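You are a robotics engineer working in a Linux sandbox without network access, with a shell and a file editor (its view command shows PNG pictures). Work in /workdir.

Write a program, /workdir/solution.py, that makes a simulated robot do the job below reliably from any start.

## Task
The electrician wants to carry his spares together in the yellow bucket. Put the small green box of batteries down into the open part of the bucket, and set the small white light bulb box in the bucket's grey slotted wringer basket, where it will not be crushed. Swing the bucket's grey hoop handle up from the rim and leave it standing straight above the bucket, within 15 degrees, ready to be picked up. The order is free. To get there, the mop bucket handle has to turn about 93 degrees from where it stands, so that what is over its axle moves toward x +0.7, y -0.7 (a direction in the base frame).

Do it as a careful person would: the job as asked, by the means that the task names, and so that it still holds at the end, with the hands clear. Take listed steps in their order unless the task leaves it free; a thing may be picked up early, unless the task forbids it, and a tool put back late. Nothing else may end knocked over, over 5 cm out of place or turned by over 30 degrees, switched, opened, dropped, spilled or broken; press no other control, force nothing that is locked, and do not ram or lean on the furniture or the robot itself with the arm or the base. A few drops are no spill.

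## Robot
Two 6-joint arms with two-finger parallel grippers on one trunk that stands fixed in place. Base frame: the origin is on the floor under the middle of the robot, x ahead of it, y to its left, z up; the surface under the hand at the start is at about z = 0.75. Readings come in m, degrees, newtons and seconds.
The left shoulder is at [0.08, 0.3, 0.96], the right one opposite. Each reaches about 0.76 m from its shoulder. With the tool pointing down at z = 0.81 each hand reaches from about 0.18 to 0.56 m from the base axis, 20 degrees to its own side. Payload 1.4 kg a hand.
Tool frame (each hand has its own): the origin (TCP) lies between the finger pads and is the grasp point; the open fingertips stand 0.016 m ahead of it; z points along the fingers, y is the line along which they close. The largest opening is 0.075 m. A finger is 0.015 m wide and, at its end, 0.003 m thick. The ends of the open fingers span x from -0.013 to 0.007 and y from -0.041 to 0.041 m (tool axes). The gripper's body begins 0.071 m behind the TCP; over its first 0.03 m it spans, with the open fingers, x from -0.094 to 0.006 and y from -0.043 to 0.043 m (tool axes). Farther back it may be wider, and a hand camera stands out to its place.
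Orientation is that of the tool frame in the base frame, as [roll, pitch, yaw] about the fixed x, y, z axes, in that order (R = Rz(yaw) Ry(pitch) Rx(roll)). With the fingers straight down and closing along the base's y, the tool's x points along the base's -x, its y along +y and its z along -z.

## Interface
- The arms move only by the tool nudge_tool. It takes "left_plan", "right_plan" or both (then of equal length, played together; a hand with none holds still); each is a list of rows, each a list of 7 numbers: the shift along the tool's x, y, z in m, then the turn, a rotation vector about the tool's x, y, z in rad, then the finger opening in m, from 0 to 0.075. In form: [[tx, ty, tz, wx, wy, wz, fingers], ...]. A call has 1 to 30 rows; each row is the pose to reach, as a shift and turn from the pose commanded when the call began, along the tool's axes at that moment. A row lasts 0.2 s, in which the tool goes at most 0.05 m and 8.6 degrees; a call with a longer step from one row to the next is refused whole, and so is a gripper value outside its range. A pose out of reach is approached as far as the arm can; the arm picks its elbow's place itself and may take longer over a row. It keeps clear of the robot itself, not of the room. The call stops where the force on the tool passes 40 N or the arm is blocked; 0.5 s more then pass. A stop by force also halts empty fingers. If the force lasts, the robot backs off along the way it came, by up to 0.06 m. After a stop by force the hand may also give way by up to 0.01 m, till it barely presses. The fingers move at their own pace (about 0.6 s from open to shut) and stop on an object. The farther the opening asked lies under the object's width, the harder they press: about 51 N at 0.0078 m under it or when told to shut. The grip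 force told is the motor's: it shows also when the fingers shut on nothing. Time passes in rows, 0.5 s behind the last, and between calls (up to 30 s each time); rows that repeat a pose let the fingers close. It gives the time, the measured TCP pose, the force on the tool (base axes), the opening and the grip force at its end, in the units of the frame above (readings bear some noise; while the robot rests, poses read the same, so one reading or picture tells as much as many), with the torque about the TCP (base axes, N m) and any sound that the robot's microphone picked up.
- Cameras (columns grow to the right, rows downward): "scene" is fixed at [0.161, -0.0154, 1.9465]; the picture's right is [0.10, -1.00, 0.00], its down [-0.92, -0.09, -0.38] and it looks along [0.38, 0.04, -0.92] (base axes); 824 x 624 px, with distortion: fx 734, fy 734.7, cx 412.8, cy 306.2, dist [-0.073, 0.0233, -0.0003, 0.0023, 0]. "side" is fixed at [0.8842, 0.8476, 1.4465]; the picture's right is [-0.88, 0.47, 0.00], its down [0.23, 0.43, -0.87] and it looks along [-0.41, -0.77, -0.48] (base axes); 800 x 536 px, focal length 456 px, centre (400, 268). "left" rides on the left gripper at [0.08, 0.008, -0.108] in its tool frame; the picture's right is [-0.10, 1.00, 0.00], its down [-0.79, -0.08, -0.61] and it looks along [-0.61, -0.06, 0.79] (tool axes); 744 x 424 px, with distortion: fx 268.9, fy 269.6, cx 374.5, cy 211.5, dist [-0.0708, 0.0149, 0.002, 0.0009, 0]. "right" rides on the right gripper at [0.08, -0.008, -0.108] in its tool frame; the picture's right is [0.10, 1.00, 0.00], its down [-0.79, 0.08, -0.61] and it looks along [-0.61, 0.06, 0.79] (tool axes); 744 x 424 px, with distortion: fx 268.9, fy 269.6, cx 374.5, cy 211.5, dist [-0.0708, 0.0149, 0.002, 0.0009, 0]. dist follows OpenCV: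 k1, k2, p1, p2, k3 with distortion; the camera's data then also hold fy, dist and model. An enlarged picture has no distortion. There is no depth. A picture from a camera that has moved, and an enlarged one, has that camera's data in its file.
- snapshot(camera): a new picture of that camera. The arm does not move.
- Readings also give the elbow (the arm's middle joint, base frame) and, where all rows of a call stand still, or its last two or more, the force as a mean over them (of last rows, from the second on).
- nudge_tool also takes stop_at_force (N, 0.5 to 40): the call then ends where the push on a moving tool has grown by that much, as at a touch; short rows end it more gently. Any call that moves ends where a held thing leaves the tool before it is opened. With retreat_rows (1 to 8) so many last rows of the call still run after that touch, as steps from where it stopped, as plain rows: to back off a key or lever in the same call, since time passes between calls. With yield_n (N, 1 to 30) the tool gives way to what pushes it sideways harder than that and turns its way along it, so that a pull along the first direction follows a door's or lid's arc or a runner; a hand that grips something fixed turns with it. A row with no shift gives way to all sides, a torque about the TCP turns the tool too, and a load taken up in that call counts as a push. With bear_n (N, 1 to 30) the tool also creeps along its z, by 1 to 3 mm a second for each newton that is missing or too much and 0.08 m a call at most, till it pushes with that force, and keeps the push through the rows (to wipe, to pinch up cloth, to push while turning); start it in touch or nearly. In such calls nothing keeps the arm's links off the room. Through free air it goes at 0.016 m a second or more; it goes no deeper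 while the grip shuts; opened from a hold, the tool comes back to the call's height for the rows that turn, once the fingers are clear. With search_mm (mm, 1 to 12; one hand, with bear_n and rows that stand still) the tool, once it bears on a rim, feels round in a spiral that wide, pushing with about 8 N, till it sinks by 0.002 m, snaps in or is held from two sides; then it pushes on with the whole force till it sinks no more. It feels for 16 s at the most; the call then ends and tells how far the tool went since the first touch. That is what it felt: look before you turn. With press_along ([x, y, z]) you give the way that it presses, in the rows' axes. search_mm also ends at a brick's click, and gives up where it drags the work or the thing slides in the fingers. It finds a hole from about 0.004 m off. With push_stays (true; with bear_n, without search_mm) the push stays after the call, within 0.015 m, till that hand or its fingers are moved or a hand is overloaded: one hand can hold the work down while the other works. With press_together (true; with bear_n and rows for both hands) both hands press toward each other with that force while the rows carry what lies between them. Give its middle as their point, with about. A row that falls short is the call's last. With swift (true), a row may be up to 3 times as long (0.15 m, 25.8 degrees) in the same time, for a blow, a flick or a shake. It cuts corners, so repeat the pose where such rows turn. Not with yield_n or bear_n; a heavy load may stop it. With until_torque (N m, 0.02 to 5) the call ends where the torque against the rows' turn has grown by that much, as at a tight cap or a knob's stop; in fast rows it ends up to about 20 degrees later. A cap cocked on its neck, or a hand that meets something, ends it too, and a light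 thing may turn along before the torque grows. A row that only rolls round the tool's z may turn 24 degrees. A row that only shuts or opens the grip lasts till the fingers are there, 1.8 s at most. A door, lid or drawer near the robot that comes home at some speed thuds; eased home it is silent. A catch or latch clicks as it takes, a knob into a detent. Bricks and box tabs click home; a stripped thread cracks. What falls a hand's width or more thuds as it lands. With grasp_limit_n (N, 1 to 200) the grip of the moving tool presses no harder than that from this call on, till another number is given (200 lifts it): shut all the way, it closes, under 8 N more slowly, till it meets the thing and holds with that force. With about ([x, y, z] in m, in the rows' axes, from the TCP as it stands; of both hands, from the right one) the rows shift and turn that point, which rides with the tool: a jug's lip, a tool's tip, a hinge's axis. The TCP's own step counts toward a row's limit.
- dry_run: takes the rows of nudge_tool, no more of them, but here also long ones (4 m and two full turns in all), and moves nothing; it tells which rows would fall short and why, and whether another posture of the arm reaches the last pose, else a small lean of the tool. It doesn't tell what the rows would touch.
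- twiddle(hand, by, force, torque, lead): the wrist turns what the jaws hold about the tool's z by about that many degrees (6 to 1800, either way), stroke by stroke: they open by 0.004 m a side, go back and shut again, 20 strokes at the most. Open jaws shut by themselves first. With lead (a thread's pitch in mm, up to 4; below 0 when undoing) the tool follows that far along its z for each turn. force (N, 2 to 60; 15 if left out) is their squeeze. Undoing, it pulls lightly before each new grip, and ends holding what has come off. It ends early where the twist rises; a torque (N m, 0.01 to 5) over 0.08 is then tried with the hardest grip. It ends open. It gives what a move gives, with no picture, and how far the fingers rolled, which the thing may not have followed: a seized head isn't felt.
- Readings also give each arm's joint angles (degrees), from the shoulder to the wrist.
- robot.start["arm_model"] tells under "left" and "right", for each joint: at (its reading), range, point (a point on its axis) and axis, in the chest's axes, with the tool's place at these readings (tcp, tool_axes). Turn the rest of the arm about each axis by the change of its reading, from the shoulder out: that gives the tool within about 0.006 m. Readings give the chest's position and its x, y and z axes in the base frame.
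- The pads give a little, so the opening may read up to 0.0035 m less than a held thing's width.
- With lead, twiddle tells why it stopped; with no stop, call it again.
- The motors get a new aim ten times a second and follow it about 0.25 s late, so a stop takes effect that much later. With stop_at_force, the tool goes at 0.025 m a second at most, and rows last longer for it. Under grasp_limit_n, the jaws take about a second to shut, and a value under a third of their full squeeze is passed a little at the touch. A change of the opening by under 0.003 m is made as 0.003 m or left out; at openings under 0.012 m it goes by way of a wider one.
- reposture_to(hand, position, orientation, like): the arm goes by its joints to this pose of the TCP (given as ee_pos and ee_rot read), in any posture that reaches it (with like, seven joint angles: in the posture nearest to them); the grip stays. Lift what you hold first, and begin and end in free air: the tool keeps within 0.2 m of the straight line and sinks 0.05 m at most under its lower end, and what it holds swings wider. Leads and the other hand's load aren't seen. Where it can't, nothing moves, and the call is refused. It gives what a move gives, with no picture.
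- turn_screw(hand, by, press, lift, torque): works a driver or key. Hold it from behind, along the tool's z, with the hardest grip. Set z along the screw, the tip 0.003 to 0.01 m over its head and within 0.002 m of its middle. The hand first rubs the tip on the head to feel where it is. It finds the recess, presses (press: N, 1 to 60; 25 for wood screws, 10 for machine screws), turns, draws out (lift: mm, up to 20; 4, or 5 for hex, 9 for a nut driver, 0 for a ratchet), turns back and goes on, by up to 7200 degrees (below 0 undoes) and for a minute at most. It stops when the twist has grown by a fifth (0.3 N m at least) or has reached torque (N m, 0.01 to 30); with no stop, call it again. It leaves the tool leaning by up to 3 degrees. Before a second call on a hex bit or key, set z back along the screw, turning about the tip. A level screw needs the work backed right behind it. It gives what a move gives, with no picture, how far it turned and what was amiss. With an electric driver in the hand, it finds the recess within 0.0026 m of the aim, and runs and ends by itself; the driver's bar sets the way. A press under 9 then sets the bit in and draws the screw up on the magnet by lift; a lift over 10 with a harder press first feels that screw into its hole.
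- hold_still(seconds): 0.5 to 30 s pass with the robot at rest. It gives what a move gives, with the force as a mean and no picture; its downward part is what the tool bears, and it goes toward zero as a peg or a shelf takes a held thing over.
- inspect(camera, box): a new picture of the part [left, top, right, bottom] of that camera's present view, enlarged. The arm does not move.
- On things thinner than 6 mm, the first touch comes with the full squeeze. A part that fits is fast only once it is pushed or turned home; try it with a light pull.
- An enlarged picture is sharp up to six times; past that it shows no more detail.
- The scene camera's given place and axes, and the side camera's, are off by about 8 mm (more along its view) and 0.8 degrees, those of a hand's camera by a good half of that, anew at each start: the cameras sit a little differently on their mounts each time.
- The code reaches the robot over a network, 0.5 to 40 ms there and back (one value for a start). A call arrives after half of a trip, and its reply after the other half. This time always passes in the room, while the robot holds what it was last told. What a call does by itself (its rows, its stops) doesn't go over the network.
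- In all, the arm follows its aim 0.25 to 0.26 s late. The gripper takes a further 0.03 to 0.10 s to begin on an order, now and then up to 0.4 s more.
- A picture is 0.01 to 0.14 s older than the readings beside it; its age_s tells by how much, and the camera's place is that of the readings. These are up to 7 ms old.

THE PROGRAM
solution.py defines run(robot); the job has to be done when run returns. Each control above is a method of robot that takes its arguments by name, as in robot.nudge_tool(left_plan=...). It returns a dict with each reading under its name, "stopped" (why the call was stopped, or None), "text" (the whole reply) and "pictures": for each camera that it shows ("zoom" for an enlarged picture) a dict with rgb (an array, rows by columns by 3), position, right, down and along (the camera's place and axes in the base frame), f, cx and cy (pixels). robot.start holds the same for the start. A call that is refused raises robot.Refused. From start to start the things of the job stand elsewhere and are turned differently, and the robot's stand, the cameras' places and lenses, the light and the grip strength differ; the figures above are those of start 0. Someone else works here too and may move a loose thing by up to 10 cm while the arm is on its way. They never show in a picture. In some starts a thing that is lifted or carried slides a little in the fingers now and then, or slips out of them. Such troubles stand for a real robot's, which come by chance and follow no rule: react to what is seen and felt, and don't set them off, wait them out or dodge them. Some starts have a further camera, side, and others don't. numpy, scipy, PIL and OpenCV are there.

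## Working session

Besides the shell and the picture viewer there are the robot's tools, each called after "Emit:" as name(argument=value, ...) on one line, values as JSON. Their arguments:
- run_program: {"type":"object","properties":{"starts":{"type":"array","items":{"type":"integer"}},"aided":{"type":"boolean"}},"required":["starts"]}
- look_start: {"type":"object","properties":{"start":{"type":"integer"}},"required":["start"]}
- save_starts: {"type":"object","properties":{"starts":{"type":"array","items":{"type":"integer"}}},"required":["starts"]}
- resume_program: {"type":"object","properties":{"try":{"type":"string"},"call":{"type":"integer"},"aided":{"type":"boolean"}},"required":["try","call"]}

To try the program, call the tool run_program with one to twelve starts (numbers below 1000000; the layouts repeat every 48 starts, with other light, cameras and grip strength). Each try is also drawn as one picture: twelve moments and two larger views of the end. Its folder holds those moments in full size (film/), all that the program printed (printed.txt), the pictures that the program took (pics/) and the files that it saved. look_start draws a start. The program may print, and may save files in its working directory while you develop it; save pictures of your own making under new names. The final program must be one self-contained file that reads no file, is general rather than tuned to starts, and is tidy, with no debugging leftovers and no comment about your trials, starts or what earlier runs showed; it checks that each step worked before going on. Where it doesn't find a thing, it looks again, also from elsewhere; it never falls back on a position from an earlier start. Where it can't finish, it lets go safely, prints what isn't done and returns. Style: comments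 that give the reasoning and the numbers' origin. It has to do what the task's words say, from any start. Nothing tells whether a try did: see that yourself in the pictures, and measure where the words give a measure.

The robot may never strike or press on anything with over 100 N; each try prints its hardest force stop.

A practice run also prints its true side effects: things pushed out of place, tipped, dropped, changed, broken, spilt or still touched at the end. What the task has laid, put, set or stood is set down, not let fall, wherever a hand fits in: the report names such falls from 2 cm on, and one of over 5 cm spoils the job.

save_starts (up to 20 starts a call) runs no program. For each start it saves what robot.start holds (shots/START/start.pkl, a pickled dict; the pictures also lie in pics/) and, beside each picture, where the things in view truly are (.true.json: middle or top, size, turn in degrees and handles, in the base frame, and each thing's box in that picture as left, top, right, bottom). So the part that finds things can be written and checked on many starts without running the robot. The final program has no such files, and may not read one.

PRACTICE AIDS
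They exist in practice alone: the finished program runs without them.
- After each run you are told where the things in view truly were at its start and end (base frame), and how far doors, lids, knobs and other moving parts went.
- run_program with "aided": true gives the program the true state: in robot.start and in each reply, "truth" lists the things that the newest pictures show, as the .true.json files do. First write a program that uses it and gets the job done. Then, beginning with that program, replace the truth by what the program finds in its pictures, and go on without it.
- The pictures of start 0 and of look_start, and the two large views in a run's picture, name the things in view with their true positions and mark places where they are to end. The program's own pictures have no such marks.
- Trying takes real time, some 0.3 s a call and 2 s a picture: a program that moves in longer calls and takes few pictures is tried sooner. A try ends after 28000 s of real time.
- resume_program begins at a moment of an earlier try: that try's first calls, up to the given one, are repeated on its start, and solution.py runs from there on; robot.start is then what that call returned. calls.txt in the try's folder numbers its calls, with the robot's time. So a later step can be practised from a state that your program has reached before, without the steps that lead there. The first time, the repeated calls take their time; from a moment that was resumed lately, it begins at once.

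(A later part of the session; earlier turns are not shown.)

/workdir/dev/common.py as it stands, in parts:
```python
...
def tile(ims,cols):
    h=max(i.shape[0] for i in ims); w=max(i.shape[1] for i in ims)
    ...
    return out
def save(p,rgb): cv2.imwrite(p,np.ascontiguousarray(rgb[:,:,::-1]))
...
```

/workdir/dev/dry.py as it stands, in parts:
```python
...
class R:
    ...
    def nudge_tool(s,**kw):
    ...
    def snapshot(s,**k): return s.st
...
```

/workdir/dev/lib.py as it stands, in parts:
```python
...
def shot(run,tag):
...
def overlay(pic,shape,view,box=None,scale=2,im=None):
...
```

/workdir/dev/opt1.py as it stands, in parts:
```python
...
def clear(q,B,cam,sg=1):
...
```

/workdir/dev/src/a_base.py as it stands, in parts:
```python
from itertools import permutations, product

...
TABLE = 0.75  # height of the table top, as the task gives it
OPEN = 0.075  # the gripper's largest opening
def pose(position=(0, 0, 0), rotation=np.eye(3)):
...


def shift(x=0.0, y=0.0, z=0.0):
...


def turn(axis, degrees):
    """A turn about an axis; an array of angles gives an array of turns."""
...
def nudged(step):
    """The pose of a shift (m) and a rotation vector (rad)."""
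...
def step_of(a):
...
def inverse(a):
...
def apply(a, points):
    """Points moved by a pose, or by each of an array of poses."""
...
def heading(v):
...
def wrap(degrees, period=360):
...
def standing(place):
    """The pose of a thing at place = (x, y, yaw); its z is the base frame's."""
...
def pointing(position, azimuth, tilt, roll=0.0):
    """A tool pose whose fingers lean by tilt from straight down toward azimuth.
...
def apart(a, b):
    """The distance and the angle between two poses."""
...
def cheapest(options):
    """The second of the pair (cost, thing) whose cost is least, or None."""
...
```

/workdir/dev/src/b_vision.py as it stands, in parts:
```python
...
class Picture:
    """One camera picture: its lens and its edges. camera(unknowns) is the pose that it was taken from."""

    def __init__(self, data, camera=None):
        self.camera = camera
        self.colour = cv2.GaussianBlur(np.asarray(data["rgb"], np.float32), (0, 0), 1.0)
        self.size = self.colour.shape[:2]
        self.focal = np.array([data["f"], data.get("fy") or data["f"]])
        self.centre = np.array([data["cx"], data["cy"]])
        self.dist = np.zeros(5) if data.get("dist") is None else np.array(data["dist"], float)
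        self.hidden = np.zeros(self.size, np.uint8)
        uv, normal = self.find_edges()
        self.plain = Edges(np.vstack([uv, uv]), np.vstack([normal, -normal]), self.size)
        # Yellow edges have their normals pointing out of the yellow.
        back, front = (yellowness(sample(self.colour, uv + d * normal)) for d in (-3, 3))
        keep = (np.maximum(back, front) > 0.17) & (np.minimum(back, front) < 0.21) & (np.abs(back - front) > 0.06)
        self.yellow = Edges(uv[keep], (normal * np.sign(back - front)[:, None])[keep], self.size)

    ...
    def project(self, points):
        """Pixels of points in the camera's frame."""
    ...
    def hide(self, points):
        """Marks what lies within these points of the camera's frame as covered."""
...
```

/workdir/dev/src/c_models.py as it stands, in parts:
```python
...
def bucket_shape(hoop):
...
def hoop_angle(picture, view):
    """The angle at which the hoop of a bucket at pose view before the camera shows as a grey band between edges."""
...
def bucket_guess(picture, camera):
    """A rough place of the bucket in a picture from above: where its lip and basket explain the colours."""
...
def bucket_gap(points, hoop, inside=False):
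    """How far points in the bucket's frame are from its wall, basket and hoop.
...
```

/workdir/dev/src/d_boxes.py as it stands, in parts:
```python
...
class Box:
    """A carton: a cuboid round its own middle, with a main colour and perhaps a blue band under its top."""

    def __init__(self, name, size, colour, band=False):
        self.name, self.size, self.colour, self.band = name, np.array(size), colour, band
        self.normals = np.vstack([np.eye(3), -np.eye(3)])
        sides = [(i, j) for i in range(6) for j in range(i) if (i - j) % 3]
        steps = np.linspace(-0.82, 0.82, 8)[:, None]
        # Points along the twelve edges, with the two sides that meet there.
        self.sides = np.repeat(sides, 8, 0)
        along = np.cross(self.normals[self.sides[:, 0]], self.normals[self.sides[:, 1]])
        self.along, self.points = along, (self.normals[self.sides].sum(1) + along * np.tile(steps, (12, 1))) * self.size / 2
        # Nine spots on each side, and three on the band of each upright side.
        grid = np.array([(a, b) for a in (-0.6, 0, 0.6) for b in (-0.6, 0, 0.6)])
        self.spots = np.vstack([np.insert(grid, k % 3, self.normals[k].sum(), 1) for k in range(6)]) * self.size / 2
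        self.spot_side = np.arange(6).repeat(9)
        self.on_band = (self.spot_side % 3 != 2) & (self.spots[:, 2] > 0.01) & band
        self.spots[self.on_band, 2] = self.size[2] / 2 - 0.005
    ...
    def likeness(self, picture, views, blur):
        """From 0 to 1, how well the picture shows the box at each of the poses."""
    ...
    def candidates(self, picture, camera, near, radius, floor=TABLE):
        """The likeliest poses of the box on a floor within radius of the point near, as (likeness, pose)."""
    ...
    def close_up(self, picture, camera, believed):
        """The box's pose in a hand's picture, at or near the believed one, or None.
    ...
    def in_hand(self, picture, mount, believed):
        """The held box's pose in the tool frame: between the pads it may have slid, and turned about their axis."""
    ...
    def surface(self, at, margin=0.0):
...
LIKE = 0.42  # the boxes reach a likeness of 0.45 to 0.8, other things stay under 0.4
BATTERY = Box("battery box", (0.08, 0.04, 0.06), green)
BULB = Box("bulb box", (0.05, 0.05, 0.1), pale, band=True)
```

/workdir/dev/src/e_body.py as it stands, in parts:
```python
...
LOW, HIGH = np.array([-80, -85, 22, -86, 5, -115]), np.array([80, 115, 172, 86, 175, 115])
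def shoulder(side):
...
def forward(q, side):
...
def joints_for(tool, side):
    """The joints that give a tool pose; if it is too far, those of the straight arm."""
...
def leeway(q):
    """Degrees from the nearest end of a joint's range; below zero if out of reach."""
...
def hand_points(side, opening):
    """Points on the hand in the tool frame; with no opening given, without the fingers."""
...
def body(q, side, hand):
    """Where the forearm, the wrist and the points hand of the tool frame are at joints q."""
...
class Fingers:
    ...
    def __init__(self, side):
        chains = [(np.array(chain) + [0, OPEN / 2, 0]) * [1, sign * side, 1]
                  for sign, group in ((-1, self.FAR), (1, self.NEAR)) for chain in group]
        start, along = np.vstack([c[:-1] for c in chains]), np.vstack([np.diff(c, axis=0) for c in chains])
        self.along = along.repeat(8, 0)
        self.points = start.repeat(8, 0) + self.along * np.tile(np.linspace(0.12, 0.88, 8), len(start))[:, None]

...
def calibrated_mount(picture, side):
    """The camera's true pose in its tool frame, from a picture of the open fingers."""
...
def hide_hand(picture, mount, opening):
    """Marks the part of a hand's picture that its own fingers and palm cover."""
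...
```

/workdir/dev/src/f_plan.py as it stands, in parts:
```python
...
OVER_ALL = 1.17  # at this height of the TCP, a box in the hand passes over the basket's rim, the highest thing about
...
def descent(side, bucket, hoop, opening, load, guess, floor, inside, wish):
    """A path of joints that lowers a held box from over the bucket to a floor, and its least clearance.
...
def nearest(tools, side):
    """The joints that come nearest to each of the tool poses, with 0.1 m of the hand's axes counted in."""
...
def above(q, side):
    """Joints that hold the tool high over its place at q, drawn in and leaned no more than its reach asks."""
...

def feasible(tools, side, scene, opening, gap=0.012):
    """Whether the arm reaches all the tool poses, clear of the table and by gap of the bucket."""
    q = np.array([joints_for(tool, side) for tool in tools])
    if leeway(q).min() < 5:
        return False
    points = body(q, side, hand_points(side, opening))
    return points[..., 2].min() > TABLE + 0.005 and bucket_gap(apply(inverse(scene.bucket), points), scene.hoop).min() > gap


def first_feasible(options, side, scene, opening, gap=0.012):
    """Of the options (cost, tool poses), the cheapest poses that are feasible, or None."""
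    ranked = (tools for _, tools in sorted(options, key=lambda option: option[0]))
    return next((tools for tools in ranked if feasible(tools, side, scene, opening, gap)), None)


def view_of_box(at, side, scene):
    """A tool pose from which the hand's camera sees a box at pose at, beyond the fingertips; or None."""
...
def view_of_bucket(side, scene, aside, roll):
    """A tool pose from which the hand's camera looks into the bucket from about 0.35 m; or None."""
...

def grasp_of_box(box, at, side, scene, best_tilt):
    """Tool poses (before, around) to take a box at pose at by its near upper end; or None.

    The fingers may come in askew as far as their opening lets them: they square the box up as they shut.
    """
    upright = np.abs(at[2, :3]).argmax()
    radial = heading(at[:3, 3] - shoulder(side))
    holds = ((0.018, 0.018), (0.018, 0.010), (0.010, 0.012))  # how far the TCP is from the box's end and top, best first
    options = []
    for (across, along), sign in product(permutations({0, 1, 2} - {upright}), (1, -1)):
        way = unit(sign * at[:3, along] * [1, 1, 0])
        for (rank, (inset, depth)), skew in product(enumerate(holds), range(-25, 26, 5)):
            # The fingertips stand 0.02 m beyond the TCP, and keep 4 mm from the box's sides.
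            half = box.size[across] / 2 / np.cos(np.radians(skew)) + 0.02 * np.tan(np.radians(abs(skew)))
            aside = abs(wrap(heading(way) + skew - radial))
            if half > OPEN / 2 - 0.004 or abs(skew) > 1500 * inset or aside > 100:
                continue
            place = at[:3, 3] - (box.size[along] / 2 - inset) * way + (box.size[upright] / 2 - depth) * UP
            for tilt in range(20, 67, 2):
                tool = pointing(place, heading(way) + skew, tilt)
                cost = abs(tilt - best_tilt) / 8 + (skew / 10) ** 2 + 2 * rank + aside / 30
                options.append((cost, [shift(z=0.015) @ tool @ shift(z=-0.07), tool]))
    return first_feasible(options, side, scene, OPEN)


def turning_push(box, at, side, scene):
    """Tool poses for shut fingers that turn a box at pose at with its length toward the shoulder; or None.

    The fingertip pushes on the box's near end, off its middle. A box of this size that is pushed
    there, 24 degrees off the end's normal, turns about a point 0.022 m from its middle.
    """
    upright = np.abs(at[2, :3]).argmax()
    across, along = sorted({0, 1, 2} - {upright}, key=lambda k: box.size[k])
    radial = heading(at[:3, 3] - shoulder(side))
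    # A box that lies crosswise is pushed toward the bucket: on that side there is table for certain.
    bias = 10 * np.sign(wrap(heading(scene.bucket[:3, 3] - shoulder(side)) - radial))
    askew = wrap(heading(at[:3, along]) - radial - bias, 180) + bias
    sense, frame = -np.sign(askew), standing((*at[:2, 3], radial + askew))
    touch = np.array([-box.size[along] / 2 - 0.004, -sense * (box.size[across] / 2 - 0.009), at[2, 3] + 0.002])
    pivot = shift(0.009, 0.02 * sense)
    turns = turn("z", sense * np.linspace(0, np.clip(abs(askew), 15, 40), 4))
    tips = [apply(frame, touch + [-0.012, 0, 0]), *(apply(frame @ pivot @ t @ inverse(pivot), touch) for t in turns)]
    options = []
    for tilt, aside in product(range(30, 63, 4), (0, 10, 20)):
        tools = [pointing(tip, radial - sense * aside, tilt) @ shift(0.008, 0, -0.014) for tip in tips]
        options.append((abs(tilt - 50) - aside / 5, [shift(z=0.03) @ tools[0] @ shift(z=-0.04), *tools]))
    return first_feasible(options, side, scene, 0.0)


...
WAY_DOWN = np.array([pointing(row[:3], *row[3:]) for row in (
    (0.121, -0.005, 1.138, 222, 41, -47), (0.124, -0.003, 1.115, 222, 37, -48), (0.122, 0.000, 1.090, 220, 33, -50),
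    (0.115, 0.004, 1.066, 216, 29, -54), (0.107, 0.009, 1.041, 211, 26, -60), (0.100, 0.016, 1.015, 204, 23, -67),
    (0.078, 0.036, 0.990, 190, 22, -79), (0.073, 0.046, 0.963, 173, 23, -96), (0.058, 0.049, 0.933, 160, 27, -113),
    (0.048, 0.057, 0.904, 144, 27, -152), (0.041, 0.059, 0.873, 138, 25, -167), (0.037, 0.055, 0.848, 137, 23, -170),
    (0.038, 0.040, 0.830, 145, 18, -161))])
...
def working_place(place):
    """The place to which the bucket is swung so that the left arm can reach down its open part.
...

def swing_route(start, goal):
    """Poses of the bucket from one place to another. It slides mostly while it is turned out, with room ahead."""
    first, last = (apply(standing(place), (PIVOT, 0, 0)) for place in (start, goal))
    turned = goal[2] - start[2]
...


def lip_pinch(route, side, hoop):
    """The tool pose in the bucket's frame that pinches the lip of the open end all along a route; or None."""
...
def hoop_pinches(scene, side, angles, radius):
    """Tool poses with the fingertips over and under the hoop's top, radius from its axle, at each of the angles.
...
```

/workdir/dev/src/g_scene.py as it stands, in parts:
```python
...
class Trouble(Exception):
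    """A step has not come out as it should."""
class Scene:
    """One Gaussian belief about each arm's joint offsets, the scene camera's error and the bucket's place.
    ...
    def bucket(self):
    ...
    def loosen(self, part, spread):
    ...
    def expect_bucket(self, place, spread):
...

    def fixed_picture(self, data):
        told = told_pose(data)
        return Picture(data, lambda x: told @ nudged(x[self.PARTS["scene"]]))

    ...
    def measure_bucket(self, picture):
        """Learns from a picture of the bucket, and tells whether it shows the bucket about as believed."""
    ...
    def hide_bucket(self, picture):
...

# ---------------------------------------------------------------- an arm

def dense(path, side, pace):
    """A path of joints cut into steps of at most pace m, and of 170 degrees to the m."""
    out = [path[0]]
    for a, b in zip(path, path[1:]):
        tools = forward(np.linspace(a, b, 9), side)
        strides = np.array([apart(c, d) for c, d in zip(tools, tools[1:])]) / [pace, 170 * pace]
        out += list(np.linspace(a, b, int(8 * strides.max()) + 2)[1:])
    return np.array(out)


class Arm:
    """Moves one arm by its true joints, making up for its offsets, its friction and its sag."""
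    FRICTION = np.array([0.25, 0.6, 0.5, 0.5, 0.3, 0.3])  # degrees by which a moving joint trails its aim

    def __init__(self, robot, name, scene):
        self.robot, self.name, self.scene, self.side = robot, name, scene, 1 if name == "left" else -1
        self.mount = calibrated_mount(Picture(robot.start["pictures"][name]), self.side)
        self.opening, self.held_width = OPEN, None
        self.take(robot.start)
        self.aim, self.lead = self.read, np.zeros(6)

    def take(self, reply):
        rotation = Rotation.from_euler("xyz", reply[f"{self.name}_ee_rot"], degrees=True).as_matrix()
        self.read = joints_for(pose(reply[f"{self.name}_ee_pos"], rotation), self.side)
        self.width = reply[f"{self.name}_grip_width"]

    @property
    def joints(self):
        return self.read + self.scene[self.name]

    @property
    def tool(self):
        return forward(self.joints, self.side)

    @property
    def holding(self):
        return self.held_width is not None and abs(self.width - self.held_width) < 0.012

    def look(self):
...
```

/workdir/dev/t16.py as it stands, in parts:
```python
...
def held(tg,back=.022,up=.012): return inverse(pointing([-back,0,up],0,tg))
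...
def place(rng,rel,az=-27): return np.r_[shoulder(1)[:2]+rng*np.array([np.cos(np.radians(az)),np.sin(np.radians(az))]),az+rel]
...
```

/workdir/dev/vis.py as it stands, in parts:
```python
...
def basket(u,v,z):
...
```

```bash
cd /workdir/dev; python - <<'E'
s=open('src/f_plan.py').read()
s=s.replace('''def feasible(tools, side, scene, opening, gap=0.012):
    """Whether the arm reaches all the tool poses, clear of the table and by gap of the bucket."""
    q = np.array([joints_for(tool, side) for tool in tools])
    if leeway(q).min() < 5:
        return False
    points = body(q, side, hand_points(side, opening))
    return points[..., 2].min() > TABLE + 0.005 and bucket_gap(apply(inverse(scene.bucket), points), scene.hoop).min() > gap


def first_feasible(options, side, scene, opening, gap=0.012):
    """Of the options (cost, tool poses), the cheapest poses that are feasible, or None."""
    ranked = (tools for _, tools in sorted(options, key=lambda option: option[0]))
    return next((tools for tools in ranked if feasible(tools, side, scene, opening, gap)), None)
''','''def clear(q, side, hand, scene, gap):
    """Whether the arm keeps off the table, and by gap off the bucket, at all the rows of joints q."""
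    points = body(q, side, hand)
    return points[..., 2].min() > TABLE + 0.005 and bucket_gap(apply(inverse(scene.bucket), points), scene.hoop).min() > gap


def first_feasible(options, side, scene, opening, gap=0.012):
    """Of the options (cost, tool poses), the cheapest poses that the arm reaches and that are clear; or None."""
    hand = hand_points(side, opening)
    for _, tools in sorted(options, key=lambda option: option[0]):
        q = np.array([joints_for(tool, side) for tool in tools])
        if leeway(q).min() > 5 and clear(q, side, hand, scene, gap):
            return tools
    return None
''')
s=s.replace("def grasp_of_box(box, at, side, scene, best_tilt):","def grasp_of_box(box, at, side, scene, gap=0.012):")
s=s.replace("""            for tilt in range(20, 67, 2):
                tool = pointing(place, heading(way) + skew, tilt)
                cost = abs(tilt - best_tilt) / 8 + (skew / 10) ** 2 + 2 * rank + aside / 30
                options.append((cost, [shift(z=0.015) @ tool @ shift(z=-0.07), tool]))
    return first_feasible(options, side, scene, OPEN)""","""            for tilt in range(box.tilt - 10, 67, 2):  # flatter than that, the hand's camera would meet the table
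                tool = pointing(place, heading(way) + skew, tilt)
                cost = abs(tilt - box.tilt) / 8 + (skew / 10) ** 2 + 2 * rank + aside / 30
                options.append((cost, [shift(z=0.015) @ tool @ shift(z=-0.07), tool]))
    return first_feasible(options, side, scene, OPEN, gap)""")
s=s.replace("product(range(30, 63, 4), (0, 10, 20)):","product(range(30, 63, 4), (-10, 0, 10, 20)):")
open('src/f_plan.py','w').write(s)

s=open('src/d_boxes.py').read()
s=s.replace('''    """A carton: a cuboid round its own middle, with a main colour and perhaps a blue band under its top."""

    def __init__(self, name, size, colour, band=False):
        self.name, self.size, self.colour, self.band = name, np.array(size), colour, band
''','''    """A carton: a cuboid round its own middle, with a main colour and perhaps a blue band under its top.

    It is best taken with the tool leaning by tilt, and is held with force N.
    """

    def __init__(self, name, size, colour, band, tilt, force):
        self.name, self.size, self.colour, self.band = name, np.array(size), colour, band
        self.tilt, self.force = tilt, force
''')
s=s.replace('''BATTERY = Box("battery box", (0.08, 0.04, 0.06), green)
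BULB = Box("bulb box", (0.05, 0.05, 0.1), pale, band=True)''','''# The battery box weighs about 3.5 N. Taken flat, it is reached far out and hangs steeply under the hand in the bucket.
BATTERY = Box("battery box", (0.08, 0.04, 0.06), green, band=False, tilt=60, force=20)
# The bulb box is light and must not be crushed. At this tilt the arm can stand it upright in the basket.
BULB = Box("bulb box", (0.05, 0.05, 0.1), pale, band=True, tilt=36, force=10)''')
open('src/d_boxes.py','w').write(s)

s=open('src/g_scene.py').read()
i=s.index("# ---------------------------------------------------------------- an arm")
s=s[:i]+'''# ---------------------------------------------------------------- an arm

PARKED = np.array([-25.0, -10, 90, 50, 90, 0])  # high, and turned out of the scene camera's view of the table


def dense(path, side, pace):
    """A path of joints cut into steps of at most pace m, and of 170 degrees to the m."""
    out = [path[0]]
    for a, b in zip(path, path[1:]):
        tools = forward(np.linspace(a, b, 9), side)
        strides = np.array([apart(c, d) for c, d in zip(tools, tools[1:])]) / [pace, 170 * pace]
        out += list(np.linspace(a, b, int(8 * strides.max()) + 2)[1:])
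    return np.array(out)


class Arm:
    """Moves one arm by its true joints, making up for its offsets, its friction and its sag."""
    FRICTION = np.array([0.25, 0.6, 0.5, 0.5, 0.3, 0.3])  # degrees by which a moving joint trails its aim

    def __init__(self, robot, name, scene):
        self.robot, self.name, self.scene, self.side = robot, name, scene, 1 if name == "left" else -1
        self.mount = calibrated_mount(Picture(robot.start["pictures"][name]), self.side)
        self.opening = OPEN
        self.widths = None  # the range of openings in which the fingers hold what they have gripped
        self.box, self.load = None, None  # the box in the hand, and its pose in the tool frame
        self.way_in = []  # joints by which the hand came into a narrow place, and by which it has to leave
        self.take(robot.start)
        self.aim, self.lead = self.read, np.zeros(6)

    def take(self, reply):
        rotation = Rotation.from_euler("xyz", reply[f"{self.name}_ee_rot"], degrees=True).as_matrix()
        self.read = joints_for(pose(reply[f"{self.name}_ee_pos"], rotation), self.side)
        self.width = reply[f"{self.name}_grip_width"]

    @property
    def joints(self):
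        return self.read + self.scene[self.name]

    @property
    def tool(self):
        return forward(self.joints, self.side)

    @property
    def hand(self):
        """Points on the hand and on the box in it, in the tool frame."""
        return np.vstack([hand_points(self.side, self.width)] + ([self.box.surface(self.load)] if self.box else []))

    def look(self):
        """A picture from the hand. It also shows how a held box lies in the fingers now."""
        data = self.robot.snapshot(camera=self.name)["pictures"][self.name]
        read, part = self.read, Scene.PARTS[self.name]
        picture = Picture(data, lambda x: forward(read + x[part], self.side) @ self.mount)
        hide_hand(picture, self.mount, self.width)
        if self.box:
            self.load = self.box.in_hand(picture, self.mount, self.load)
            picture.hide(self.box.surface(inverse(self.mount) @ self.load, 0.002))
        return picture

    def send(self, aims, **options):
        """Plays rows of joint aims; raises Trouble if the arm is stopped or loses what it holds."""
        aims = dense([self.aim, *aims], self.side, 0.047)[1:]  # a row may be 0.05 m and 8.6 degrees
        for first in range(0, len(aims), 30):
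            part, back = aims[first:first + 30], inverse(forward(self.aim, self.side))
            rows = [[*map(float, step_of(back @ tool)), float(self.opening)] for tool in forward(part, self.side)]
            reply = self.robot.nudge_tool(**{f"{self.name}_plan": rows}, **options)
            self.take(reply)
            self.aim = part[-1]
            if reply["stopped"] or "out of reach" in reply["text"]:
                self.aim, self.lead = self.read, np.zeros(6)  # the robot has given up the aim that was sent
            if self.widths and not self.widths[0] < self.width < self.widths[1]:
                self.widths, self.box = None, None
                raise Trouble(f"the {self.name} hand lost its hold")
            if reply["stopped"]:
                raise Trouble(f"the {self.name} arm was stopped: {reply['stopped']}")

    def follow(self, path, pace=0.035, bound=False):
        """Moves along a path of joints at pace m a row.

        The aims lead each joint by its friction, and make up for the sag that shows now. A hand
        that is bound to the bucket leaves the sag out, lest it strain ever harder against its hold.
        """
        sag = 0 if bound else self.aim - self.read - self.lead
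        path, aims = dense([self.joints, *path], self.side, pace), []
        for before, q in zip(path, path[1:]):
            self.lead = np.clip(self.lead + 8 * (q - before), -self.FRICTION, self.FRICTION)
            aims.append(np.clip(q - self.scene[self.name] + sag + self.lead, LOW, HIGH))
        self.send(aims)

    def line(self, *targets, pace=0.02, bound=False):
        """Moves the tool straight to each of the poses in turn."""
        path, start = [], self.tool
        for target in targets:
            far, angle = apart(start, target)
            count = int(max(far, angle / 170) / (0.95 * pace)) + 1
            step = step_of(inverse(start) @ target)
            path += [joints_for(start @ nudged(step * (k + 1) / count), self.side) for k in range(count)]
            start = target
        self.follow(path, pace, bound)

    def reach(self, target, within=0.003, pace=0.02):
        """Moves straight to a pose and trims what is left; tells by how much it is off in the end."""
        for _ in range(3):
            self.line(target, pace=pace)
            off = apart(self.tool, target)[0]
            if off < within or off > 0.015:  # so far off, the hand has met something
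                break
        return off

    def withdraw(self):
        """Leaves a narrow place by the way it came, in short moves so that it keeps to that way."""
        while self.way_in:
            self.follow([self.way_in.pop()], pace=0.015)

    def travel(self, tool):
        """Goes to a pose of the tool: directly if that is near and clear, else above all that stands on the table."""
        self.withdraw()
        ends = [self.joints, joints_for(tool, self.side)]
        direct = apart(self.tool, tool)[0] < 0.2 and clear(np.linspace(*ends, 12), self.side, self.hand, self.scene, 0.012)
        over = [above(q, self.side) for q in ends if not direct and forward(q, self.side)[2, 3] < OVER_ALL - 0.04]
        self.follow(over + ends[1:], 0.03 if self.box else 0.04)

    def park(self):
        if np.abs(self.joints - PARKED).max() > 8:
            self.travel(forward(PARKED, self.side))

    def relax(self, share=1.0):
        """Aims at where the arm is, or a share of the way there: it stops pushing, and sinks until it is borne."""
        self.lead = np.zeros(6)
        self.send(np.linspace(self.aim, self.aim + share * (np.clip(self.read, LOW, HIGH) - self.aim), 4)[1:])

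    def grip(self, force, narrowest, widest):
        """Shuts the fingers, and tells whether they hold a thing of the right width."""
        self.opening = 0.0
        self.send([self.aim], grasp_limit_n=force)
        self.widths = (narrowest, widest) if narrowest < self.width < widest else None
        return self.widths is not None

    def open(self, opening):
        self.widths, self.box = None, None
        if opening != self.opening:
            self.opening = min(opening, OPEN)
            self.send([self.aim])
'''
s=s.replace('''    def fixed_picture(self, data):''','''    def with_bucket_at(self, place):
        other = Scene()
        other.mean[self.PARTS["bucket"]] = place
        return other

    def fixed_picture(self, data):''')
open('src/g_scene.py','w').write(s)
E
cat > src/h_job.py <<'E'


# ---------------------------------------------------------------- the job

class Job:
    """The steps of the job. Each may be begun again after a Trouble, from whatever state that has left."""

    def __init__(self, robot):
        self.robot, self.scene = robot, Scene()
        self.left, self.right = self.arms = [Arm(robot, name, self.scene) for name in ("left", "right")]
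        self.home = None  # the bucket's place before it was swung
        self.spots = {}  # where each box was first seen: that is free table for certain
        self.hoop_radius = 0.1455  # of the fingertips on the lying hoop: midway between the lip and the band's edge

    # ------------------------------------------------------------ looking

    def overview(self):
        """A picture from the scene camera, with the arms marked as covering it."""
        picture = self.scene.fixed_picture(self.robot.snapshot(camera="scene")["pictures"]["scene"])
        for arm in self.arms:
            picture.hide(apply(inverse(self.scene.camera(picture)), body(arm.joints, arm.side, arm.hand)))
        return picture

    def pictures_from_above(self):
        """Yields pictures of the table: from the scene camera with the arms out of its way, then from the hands."""
        for arm in self.arms:
            arm.park()
        yield self.overview()
        for arm in self.arms:
            for swing in (0, 35):
                arm.travel(forward(np.array([swing, 0, 70, 65, 90, 0]), arm.side))
                yield arm.look()
            arm.park()

    def find_bucket(self):
        """Finds the bucket wherever it stands, and returns the picture that shows it."""
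        scene = self.scene
        for picture in self.pictures_from_above():
            guess = bucket_guess(picture, scene.camera(picture))
            guess[2] = scene["bucket"][2] + wrap(guess[2] - scene["bucket"][2])
            believed = scene["bucket"]
            scene.expect_bucket(guess, (0.02, 0.02, 12))
            if scene.measure_bucket(picture):
                return picture
            scene.expect_bucket(believed, (0.02, 0.02, 12))
        raise Trouble("the bucket is not to be seen")

    def glance(self, arm):
        """Measures the bucket from a hand, and tells whether it showed as believed.

        The joints' offsets change a little with posture and load, so the newest view is given more weight.
        """
        self.scene.loosen(arm.name, (0.08, 0.1, 0.1, 0.2, 0.2, 0.2))
        self.scene.loosen("bucket", (0.001, 0.001, 0.3))
        return self.scene.measure_bucket(arm.look())

    def confirm_bucket(self, arm):
        if not self.glance(arm):
            raise Trouble("the bucket is not where it was")

    def calibrate(self):
        """Shows each hand the bucket in postures that differ enough to tell its joints' offsets apart."""
        self.find_bucket()
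        for arm, views in ((self.left, ((0, 0), (-22, -60), (20, 0))), (self.right, ((0, 0), (22, 60)))):
            for aside, roll in views:
                view = view_of_bucket(arm.side, self.scene, aside, roll)
                if view is not None:
                    arm.travel(view)
                    self.confirm_bucket(arm)
            arm.park()

    def sightings(self, box):
        """Yields poses at which the box seems to stand on the table, looking again and from elsewhere for each."""
        scene = self.scene
        for picture in self.pictures_from_above():
            camera = scene.camera(scene.hide_bucket(picture))
            found = box.candidates(picture, camera, scene["bucket"], 0.65)[:5]
            if picture.fixed:
                found = [better for _, at in found for better in self.enlarged(box, picture, at)]
            best = cheapest((-likeness, at) for likeness, at in found if likeness > LIKE)
            if best is not None:
                yield best

    def enlarged(self, box, picture, at):
        """The box's likeliest poses near at in an enlarged part of the scene camera's picture."""
        middle = picture.project(apply(inverse(self.scene.camera(picture)), at[:3, 3]))
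        low = np.clip(middle - [80, 60], 0, np.array(picture.size[::-1]) - [161, 121]).astype(int)
        reply = self.robot.inspect(camera="scene", box=[int(v) for v in (*low, *(low + [160, 120]))])
        zoom = self.scene.fixed_picture(reply["pictures"]["zoom"])
        return box.candidates(zoom, self.scene.camera(zoom), at[:3, 3], 0.03)

    def see_box(self, box, arm, believed):
        picture = self.scene.hide_bucket(arm.look())
        return box.close_up(picture, self.scene.camera(picture), believed)

    def find_box(self, box, arm, believed=None):
        """The box's pose as the arm's camera sees it from near by."""
        arm.open(OPEN)
        for guess in chain([] if believed is None else [believed], islice(self.sightings(box), 1), self.sightings(box)):
            view = view_of_box(guess, arm.side, self.scene)
            if view is not None:
                arm.travel(view)
                at = self.see_box(box, arm, guess)
                if at is not None:
                    self.spots.setdefault(box, guess[:3, 3])
                    return at
        raise Trouble(f"the {box.name} is not to be seen on the table")

    # ------------------------------------------------------------ the boxes

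    def handle(self, box, arm, at):
        """Lifts the box off the table, or else turns it by a push so that it can be taken. Tells whether it is held."""
        def plan(at):
            grasp = grasp_of_box(box, at, arm.side, self.scene)
            tools = grasp or turning_push(box, at, arm.side, self.scene)
            if tools is None:
                raise Trouble(f"the {box.name} is out of reach")
            return grasp is not None, tools

        arm.travel(plan(at)[1][0])
        before, at = at, self.see_box(box, arm, at)
        if at is None or apart(before, at)[0] > 0.02:
            return False  # it has been moved meanwhile
        graspable, tools = plan(at)
        arm.reach(tools[0])
        arm.way_in = [arm.joints]
        if not graspable:
            arm.open(0.0)
            arm.reach(tools[1], pace=0.012)
            arm.line(*tools[2:], pace=0.006)
            arm.line(shift(z=0.03) @ arm.tool @ shift(z=-0.03))
            arm.withdraw()
            return False
        width = box.size[np.abs(tools[1][:3, 1] @ at[:3, :3]).argmax()]
        if arm.reach(tools[1], pace=0.012) > 0.01 or not arm.grip(box.force, width - 0.008, width + 0.005):
            arm.open(OPEN)
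            arm.withdraw()
            return False
        arm.box, arm.load, arm.way_in = box, squared_up(at, arm.tool), []
        arm.line(shift(z=0.05) @ arm.tool, pace=0.01)
        return True

    def pick(self, box, arm):
        at = None
        for _ in range(5):
            at = self.find_box(box, arm, at)
            if self.handle(box, arm, at):
                return
        raise Trouble(f"the {box.name} could not be taken")

    def put_back(self, arm):
        """Stands the held box where it was first seen, lying along the arm's reach, and lets go."""
        arm.look()
        tool = standing_on_table(arm.box, arm.load, self.spots[arm.box], arm.side, self.scene)
        arm.travel(shift(z=0.025) @ tool)
        arm.reach(shift(z=0.015) @ tool)
        arm.line(shift(z=-0.003) @ tool, pace=0.006)
        arm.relax(0.6)
        arm.open(OPEN)
        arm.line(shift(z=0.015) @ arm.tool @ shift(z=-0.07))

    def line_up_battery(self):
        """Sees to it that the battery box can be taken also when the bucket has been swung toward it."""
        swung, at = self.scene.with_bucket_at(working_place(self.scene["bucket"])), None
        for _ in range(5):
            at = self.find_box(BATTERY, self.left, at)
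            if grasp_of_box(BATTERY, at, self.left.side, swung, gap=0.03):  # the swing ends 0.02 m off at the most
                return
            if self.handle(BATTERY, self.left, at):
                return self.put_back(self.left)

    def lower(self, arm, guess, floor, inside, slack, wish):
        """Sets the held box down in the bucket by a way near the tool poses guess, opens by slack and withdraws."""
        scene, box = self.scene, arm.box
        arm.travel(forward(nearest(scene.bucket @ guess[:1], arm.side)[0], arm.side))
        self.confirm_bucket(arm)
        path, clearance = descent(arm.side, scene.bucket, scene.hoop, arm.width + slack, box.surface(arm.load),
                                  nearest(scene.bucket @ guess, arm.side), floor, inside, wish)
        if clearance < 0:
            raise Trouble(f"there is no room to lower the {box.name}")
        for k, tool in enumerate(inverse(scene.bucket) @ forward(path, arm.side)):
            if k in (2, 4):
                self.glance(arm)
            target = scene.bucket @ tool
            arm.follow([joints_for(target, arm.side)], pace=0.012)
            if apart(arm.tool, target)[0] > 0.004:
                arm.line(target)
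            height = box.surface(arm.tool @ arm.load)[:, 2].min() - floor
            if apart(arm.tool, target)[0] > 0.012:
                if height < 0.015:
                    break
                raise Trouble(f"the hand is held up {height:.3f} m over the floor")
            arm.way_in.append(joints_for(target, arm.side))
        # A few mm more than is believed needed, and the arm's pull eased, so that the floor bears the box.
        arm.line(shift(z=-0.004) @ arm.tool, pace=0.004)
        arm.relax(0.6)
        arm.open(arm.width + slack)
        arm.withdraw()

    def stow_bulb(self):
        arm = self.right
        self.find_bucket()
        if not arm.box:
            self.pick(BULB, arm)
        radial = heading(apply(self.scene.bucket, (BASKET, 0, 0)) - shoulder(arm.side)) - self.scene["bucket"][2]
        guess = np.array([pointing((BASKET, 0, z), radial, BULB.tilt) for z in np.linspace(1.15, 0.99, 6)])
        upright = np.abs((arm.tool @ arm.load)[2, :3]).argmax()

        def centred_and_upright(tool):
            at = tool @ arm.load
            return (((at[..., :2, 3] - [BASKET, 0]) / 0.01) ** 2 + (at[..., :2, upright] / 0.07) ** 2).sum(-1)

        self.lower(arm, guess, BASKET_FLOOR, False, 0.016, centred_and_upright)
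        arm.look()

    def stow_battery(self):
        arm = self.left
        self.find_bucket()
        if not turned_to_left_arm(self.scene["bucket"]):
            if arm.box:
                self.put_back(arm)
            self.line_up_battery()
            self.find_bucket()
            self.home = self.scene["bucket"] if self.home is None else self.home
            self.swing(working_place(self.scene["bucket"]), turned_to_left_arm)
        if not arm.box:
            self.pick(BATTERY, arm)
        # The box shall not end under the basket, whose floor reaches to x = 0.
        self.lower(arm, WAY_DOWN, BUCKET_FLOOR, True, 0.007,
                   lambda tool: ((0.035 - (tool @ arm.load)[..., 0, 3]).clip(0) / 0.01) ** 2)
        arm.look()

    # ------------------------------------------------------------ the bucket

    def swing(self, goal, good):
        """Drags the bucket by the lip of its open end toward the place goal, until good(its place)."""
        arm, scene = self.left, self.scene
        for _ in range(3):
            if good(scene["bucket"]):
                return
            pinch = lip_pinch(swing_route(scene["bucket"], goal), arm.side, scene.hoop)
            if pinch is None:
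                raise Trouble("the bucket's lip is out of reach")
            arm.open(0.055)
            arm.travel(shift(z=0.045) @ scene.bucket @ pinch)
            self.confirm_bucket(arm)
            arm.reach(shift(z=0.03) @ scene.bucket @ pinch)
            try:
                if arm.reach(scene.bucket @ pinch, pace=0.012) < 0.01 and arm.grip(200, 0.007, 0.022):
                    self.drag(pinch, goal)
            finally:
                arm.relax()
                arm.open(0.055)
                arm.line(shift(z=0.045) @ arm.tool, pace=0.015)
            self.find_bucket()
        if not good(scene["bucket"]):
            raise Trouble("the bucket does not follow the hand")

    def drag(self, pinch, goal):
        """Leads the pinched lip along the route, then beyond its end by what the bucket is seen to trail."""
        arm, scene, aim = self.left, self.scene, goal
        arm.line(*(swing_route(scene["bucket"], goal)[1:] @ pinch), pace=0.012, bound=True)
        for _ in range(2):
            led = arm.tool @ inverse(pinch)
            scene.expect_bucket((*led[:2, 3], goal[2] + wrap(heading(led[:3, 0]) - goal[2])), (0.02, 0.02, 8))
            if not scene.measure_bucket(self.overview()) or at_place(scene["bucket"], goal, 0.01, 3):
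                break
            aim = aim + np.clip(goal - scene["bucket"], (-0.025, -0.025, -8), (0.025, 0.025, 8))
            arm.line(standing(aim) @ pinch, pace=0.01, bound=True)

    def swing_back(self):
        if self.home is not None:
            self.find_bucket()
            # The task lets things end 0.05 m and 30 degrees from where they stood: half of that will do.
            self.swing(self.home, lambda place: at_place(place, self.home, 0.025, 10))

    # ------------------------------------------------------------ the hoop

    def see_hoop(self):
        picture = self.find_bucket()
        angle = hoop_angle(picture, inverse(self.scene.camera(picture)) @ self.scene.bucket)
        self.scene.hoop = HOOP_AT_REST if angle > 65 else angle

    def raise_hoop(self):
        arm, scene = self.left, self.scene
        self.see_hoop()
        if abs(scene.hoop) < 8:
            return
        if scene.hoop < -45:
            raise Trouble("the hoop lies on the far side")
        lying, whole = scene.hoop > 70, HOOP[1] - 0.016  # with the fingertips this far in, the pads hold the whole band

        def pinches(first, last, radius):
            return hoop_pinches(scene, arm.side, np.linspace(first, last, int(abs(first - last) / 8) + 2), radius)

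        def before():
            return pinches(scene.hoop, 0, self.hoop_radius if lying else whole)[0]

        arm.open(0.04)
        arm.travel(before() @ shift(z=-0.06))
        self.confirm_bucket(arm)
        arm.reach(before() @ shift(z=-0.02), within=0.002)
        self.glance(arm)
        try:
            arm.reach(before(), within=0.0015, pace=0.008)
            if lying:
                # The band lies under the lip and stands out by 0.012 m only, so the fingertips take just its edge.
                if not arm.grip(15, 0.003, 0.02):
                    self.hoop_radius -= 0.003
                    raise Trouble("the fingertips missed the hoop")
                arm.line(*pinches(scene.hoop, 80, self.hoop_radius), pace=0.008)
                if apart(arm.tool, pinches(80, 80, self.hoop_radius)[0])[0] > 0.02:
                    arm.line(before(), pace=0.008, bound=True)
                    self.hoop_radius += 0.003
                    raise Trouble("the upper finger is caught under the lip")
                arm.line(*pinches(80, 55, self.hoop_radius), pace=0.01)
                scene.hoop = 55
                arm.open(0.024)
                arm.reach(pinches(55, 0, whole)[0], pace=0.008)
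            if not arm.grip(8, 0.003, 0.024):
                raise Trouble("the fingers missed the hoop")
            arm.line(*pinches(scene.hoop, 0, whole), pace=0.01)
            arm.reach(pinches(scene.hoop, 0, whole)[-1], within=0.005)
            scene.hoop = 0
        finally:
            arm.open(0.05)
            arm.line(arm.tool @ shift(z=-0.08), pace=0.015)
        self.see_hoop()
        if abs(scene.hoop) > 10:
            raise Trouble(f"the hoop stands {scene.hoop:.0f} degrees from upright")

    # ------------------------------------------------------------ the whole

    def attempt(self, what, step, tries):
        """Tries a step until it works, and tells whether it did. The hands are empty afterwards."""
        for _ in range(tries):
            try:
                step()
                return True
            except (Trouble, self.robot.Refused) as trouble:
                print(f"Trouble with {what}: {trouble}.")
        for arm in self.arms:
            if arm.box:
                try:
                    self.put_back(arm)
                except (Trouble, self.robot.Refused):
                    arm.open(OPEN)
        print(f"Not done: {what}.")
        return False

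    def park(self):
        for arm in self.arms:
            arm.park()


def run(robot):
    job = Job(robot)
    if not job.attempt("finding the bucket, and so the whole job", job.calibrate, 3):
        return
    # The hoop comes last, since it stands in the way of the hands once it is up.
    done = [job.attempt("setting the bulb box in the basket", job.stow_bulb, 4),
            job.attempt("putting the battery box in the bucket", job.stow_battery, 5),
            job.attempt("turning the bucket back", job.swing_back, 2),
            job.attempt("raising the hoop", job.raise_hoop, 4),
            job.attempt("taking the hands away", job.park, 2)]
    if all(done):
        print("Done: both boxes are in the bucket and its hoop stands upright.")
E
python - <<'E'
s=open('src/a_base.py').read()
s=s.replace("from itertools import permutations, product","from itertools import chain, islice, permutations, product")
open('src/a_base.py','w').write(s)
s=open('src/b_vision.py').read()
s=s.replace('''    def __init__(self, data, camera=None):
        self.camera = camera
''','''    def __init__(self, data, camera=None, fixed=False):
        self.camera, self.fixed = camera, fixed
''')
open('src/b_vision.py','w').write(s)
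s=open('src/g_scene.py').read()
s=s.replace('''nudged(x[self.PARTS["scene"]]))''','''nudged(x[self.PARTS["scene"]]), fixed=True)''')
open('src/g_scene.py','w').write(s)
s=open('src/e_body.py').read()
s=s.replace("for chain in group]","for corners in group]").replace("chains = [(np.array(chain) +","chains = [(np.array(corners) +")
open('src/e_body.py','w').write(s)
s=open('src/f_plan.py').read()
s=s.replace('''def turning_push(''','''def squared_up(at, tool):
    """The pose in the tool frame of a box that stood at pose at, once the shutting fingers have squared it up."""
    load = inverse(tool) @ at
    across = load[:3, np.abs(load[1, :3]).argmax()]
    load = nudged(np.r_[0, 0, 0, np.cross(across * np.sign(across[1]), (0, 1, 0))]) @ load
    load[1, 3] = 0
    return load


def standing_on_table(box, load, spot, side, scene):
    """The tool pose that stands a box, held at pose load, level on the table at spot, as the hand took it."""
    # Of the box's axes in the plane of the fingers, the one that points most nearly up with the tool at its usual tilt.
    up = pointing((0, 0, 0), 0, box.tilt)[2, :3] @ load[:3, :3]
    upright = np.abs(up).argmax()
    x, _, z = load[:3, upright] * np.sign(up[upright])
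    tilt, radial = np.degrees(np.arctan2(-x, -z)), heading(spot - shoulder(side))
    options = []
    for aside, flatter in product((-10, -5, 0), range(-20, 21, 2)):
        tool = pointing((0, 0, 0), radial + side * aside, tilt + flatter)
        points = box.surface(tool @ load)
        tool = shift(*(spot[:2] - (tool @ load)[:2, 3]), TABLE - points[:, 2].min()) @ tool
        options.append((abs(flatter) + aside / 10, [tool]))
    return (first_feasible(options, side, scene, OPEN) or cheapest(options))[0]


def turning_push(''')
s=s.replace('''def swing_route(''','''def turned_to_left_arm(place):
    """Whether the way down the open part is still about 6 mm wide with the bucket at this place."""
    reach = place[:2] - shoulder(1)[:2]
    return abs(wrap(place[2] - heading(reach) - 146)) < 8 and np.linalg.norm(reach) < 0.63


def at_place(place, goal, distance, angle):
    return np.linalg.norm((place - goal)[:2]) < distance and abs(wrap(place[2] - goal[2])) < angle


def swing_route(''')
open('src/f_plan.py','w').write(s)
E
cat > t21.py <<'E'
from lib import *
import lib
def hp(sc,a,c,h,M):
    sg=1 if h=='left' else -1; read=joints_for(tool(a,h),sg); part=Scene.PARTS[h]
    p=Picture(c,lambda x:forward(read+x[part],sg)@M); hide_hand(p,M,a[h+'_grip_width']); return p
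_fit=lib.fit
def myfit(*a,**k):
    global last; r=_fit(*a,**k); last=r[0]; return r
lib.fit=myfit
ims=[]
st,tr=load(0); sc=Scene(); M={h:calibrated_mount(Picture(st['pictures'][h]),sg) for h,sg in(('left',1),('right',-1))}
pic=sc.fixed_picture(st['pictures']['scene']); sc.expect_bucket(bucket_guess(pic,sc.camera(pic)),(.02,.02,12)); print(sc.measure_bucket(pic),last,sc['bucket'])
for t in 'pre45 grip45 a in0 in3 in6 in9 in12 deep pre114'.split():
    a,k,c,r=shot('010_start0',t)
    p=sc.fixed_picture(c) if k=='scene' else hp(sc,a,c,k,M[k])
    if k=='scene':
        p.hide(apply(inverse(sc.camera(p)),body(joints_for(tool(a,'left'),1),1,hand_points(1,.05))))
        sc.expect_bucket((.51,-.01,110),(.02,.02,8))
    sc.loosen('left',(0.08, 0.1, 0.1, 0.2, 0.2, 0.2)); t0=time.time()
    print(t,sc.measure_bucket(p),'%.2f'%last,sc['bucket'],sc['left'].round(1),'%.1fs'%(time.time()-t0))
    ims.append(overlay(p,bucket_shape(93),inverse(sc.camera(p))@sc.bucket,[0,0,744,424],scale=.7))
for run,s in (('011_start22',22),('011_start18',18)):
    st,tr=load(s); m=calibrated_mount(Picture(st['pictures']['right']),-1)
    a,k,c,r=shot(run,'bulb2'); b=tr['bulb box']; ld=squared_up(pose(b['centre'])@turn('z',45),tool(a,'right'))
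    for t in ('bulb4',):
        a,k,c,r=shot(run,t); p=hp(sc,a,c,k,m); l2=BULB.in_hand(p,m,ld); print(step_of(l2@inverse(ld)),last,BULB.likeness(p,(inverse(m)@l2)[None],2.))
        ims.append(overlay(p,BULB,inverse(m)@l2,scale=.7))
save('a.png',tile(ims,3))
E
OMP_NUM_THREADS=1 python t21.py
```

```text
True 0.8319502074688797 [ 0.5787 -0.0156 45.5094]
pre45 True 0.79 [ 0.5866 -0.0272 45.0638] [-0.3 -0.4 -0.1 -0.6 -0.9 -5. ] 0.6s
grip45 True 0.76 [ 0.5879 -0.0285 45.017 ] [-0.2 -0.2  0.1 -1.  -1.5 -5.2] 0.5s
a True 0.89 [  0.5304  -0.0004 114.0543] [-0.3 -0.2  0.1 -1.1 -1.5 -5.2] 0.7s
in0 True 0.60 [  0.5295  -0.0025 114.4299] [-0.2 -0.3 -0.1 -1.  -2.1 -5.8] 0.5s
in3 True 0.57 [  0.5298  -0.0041 114.3716] [-0.3 -0.4 -0.1 -1.1 -2.3 -5.9] 0.5s
in6 False 0.42 [  0.5298  -0.0041 114.3716] [-0.3 -0.4 -0.1 -1.1 -2.3 -5.9] 0.4s
in9 False 0.35 [  0.5298  -0.0041 114.3716] [-0.3 -0.4 -0.1 -1.1 -2.3 -5.9] 0.4s
in12 False 0.44 [  0.5298  -0.0041 114.3716] [-0.3 -0.4 -0.1 -1.1 -2.3 -5.9] 0.3s
deep True 0.95 [  0.5306  -0.0032 114.0983] [-0.3 -0.4 -0.1 -1.1 -2.3 -5.9] 0.6s
pre114 True 0.78 [  0.5311  -0.0039 114.0064] [-0.3 -0.3  0.  -1.3 -2.5 -5.7] 0.5s
[ 0.0012  0.      0.0034 -0.0279  0.0175  0.0013] 0.8823529411764706 [0.5606]
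[-0.0047  0.0004 -0.0024 -0.0098 -0.0394  0.0037] 0.84375 [0.5838]
```

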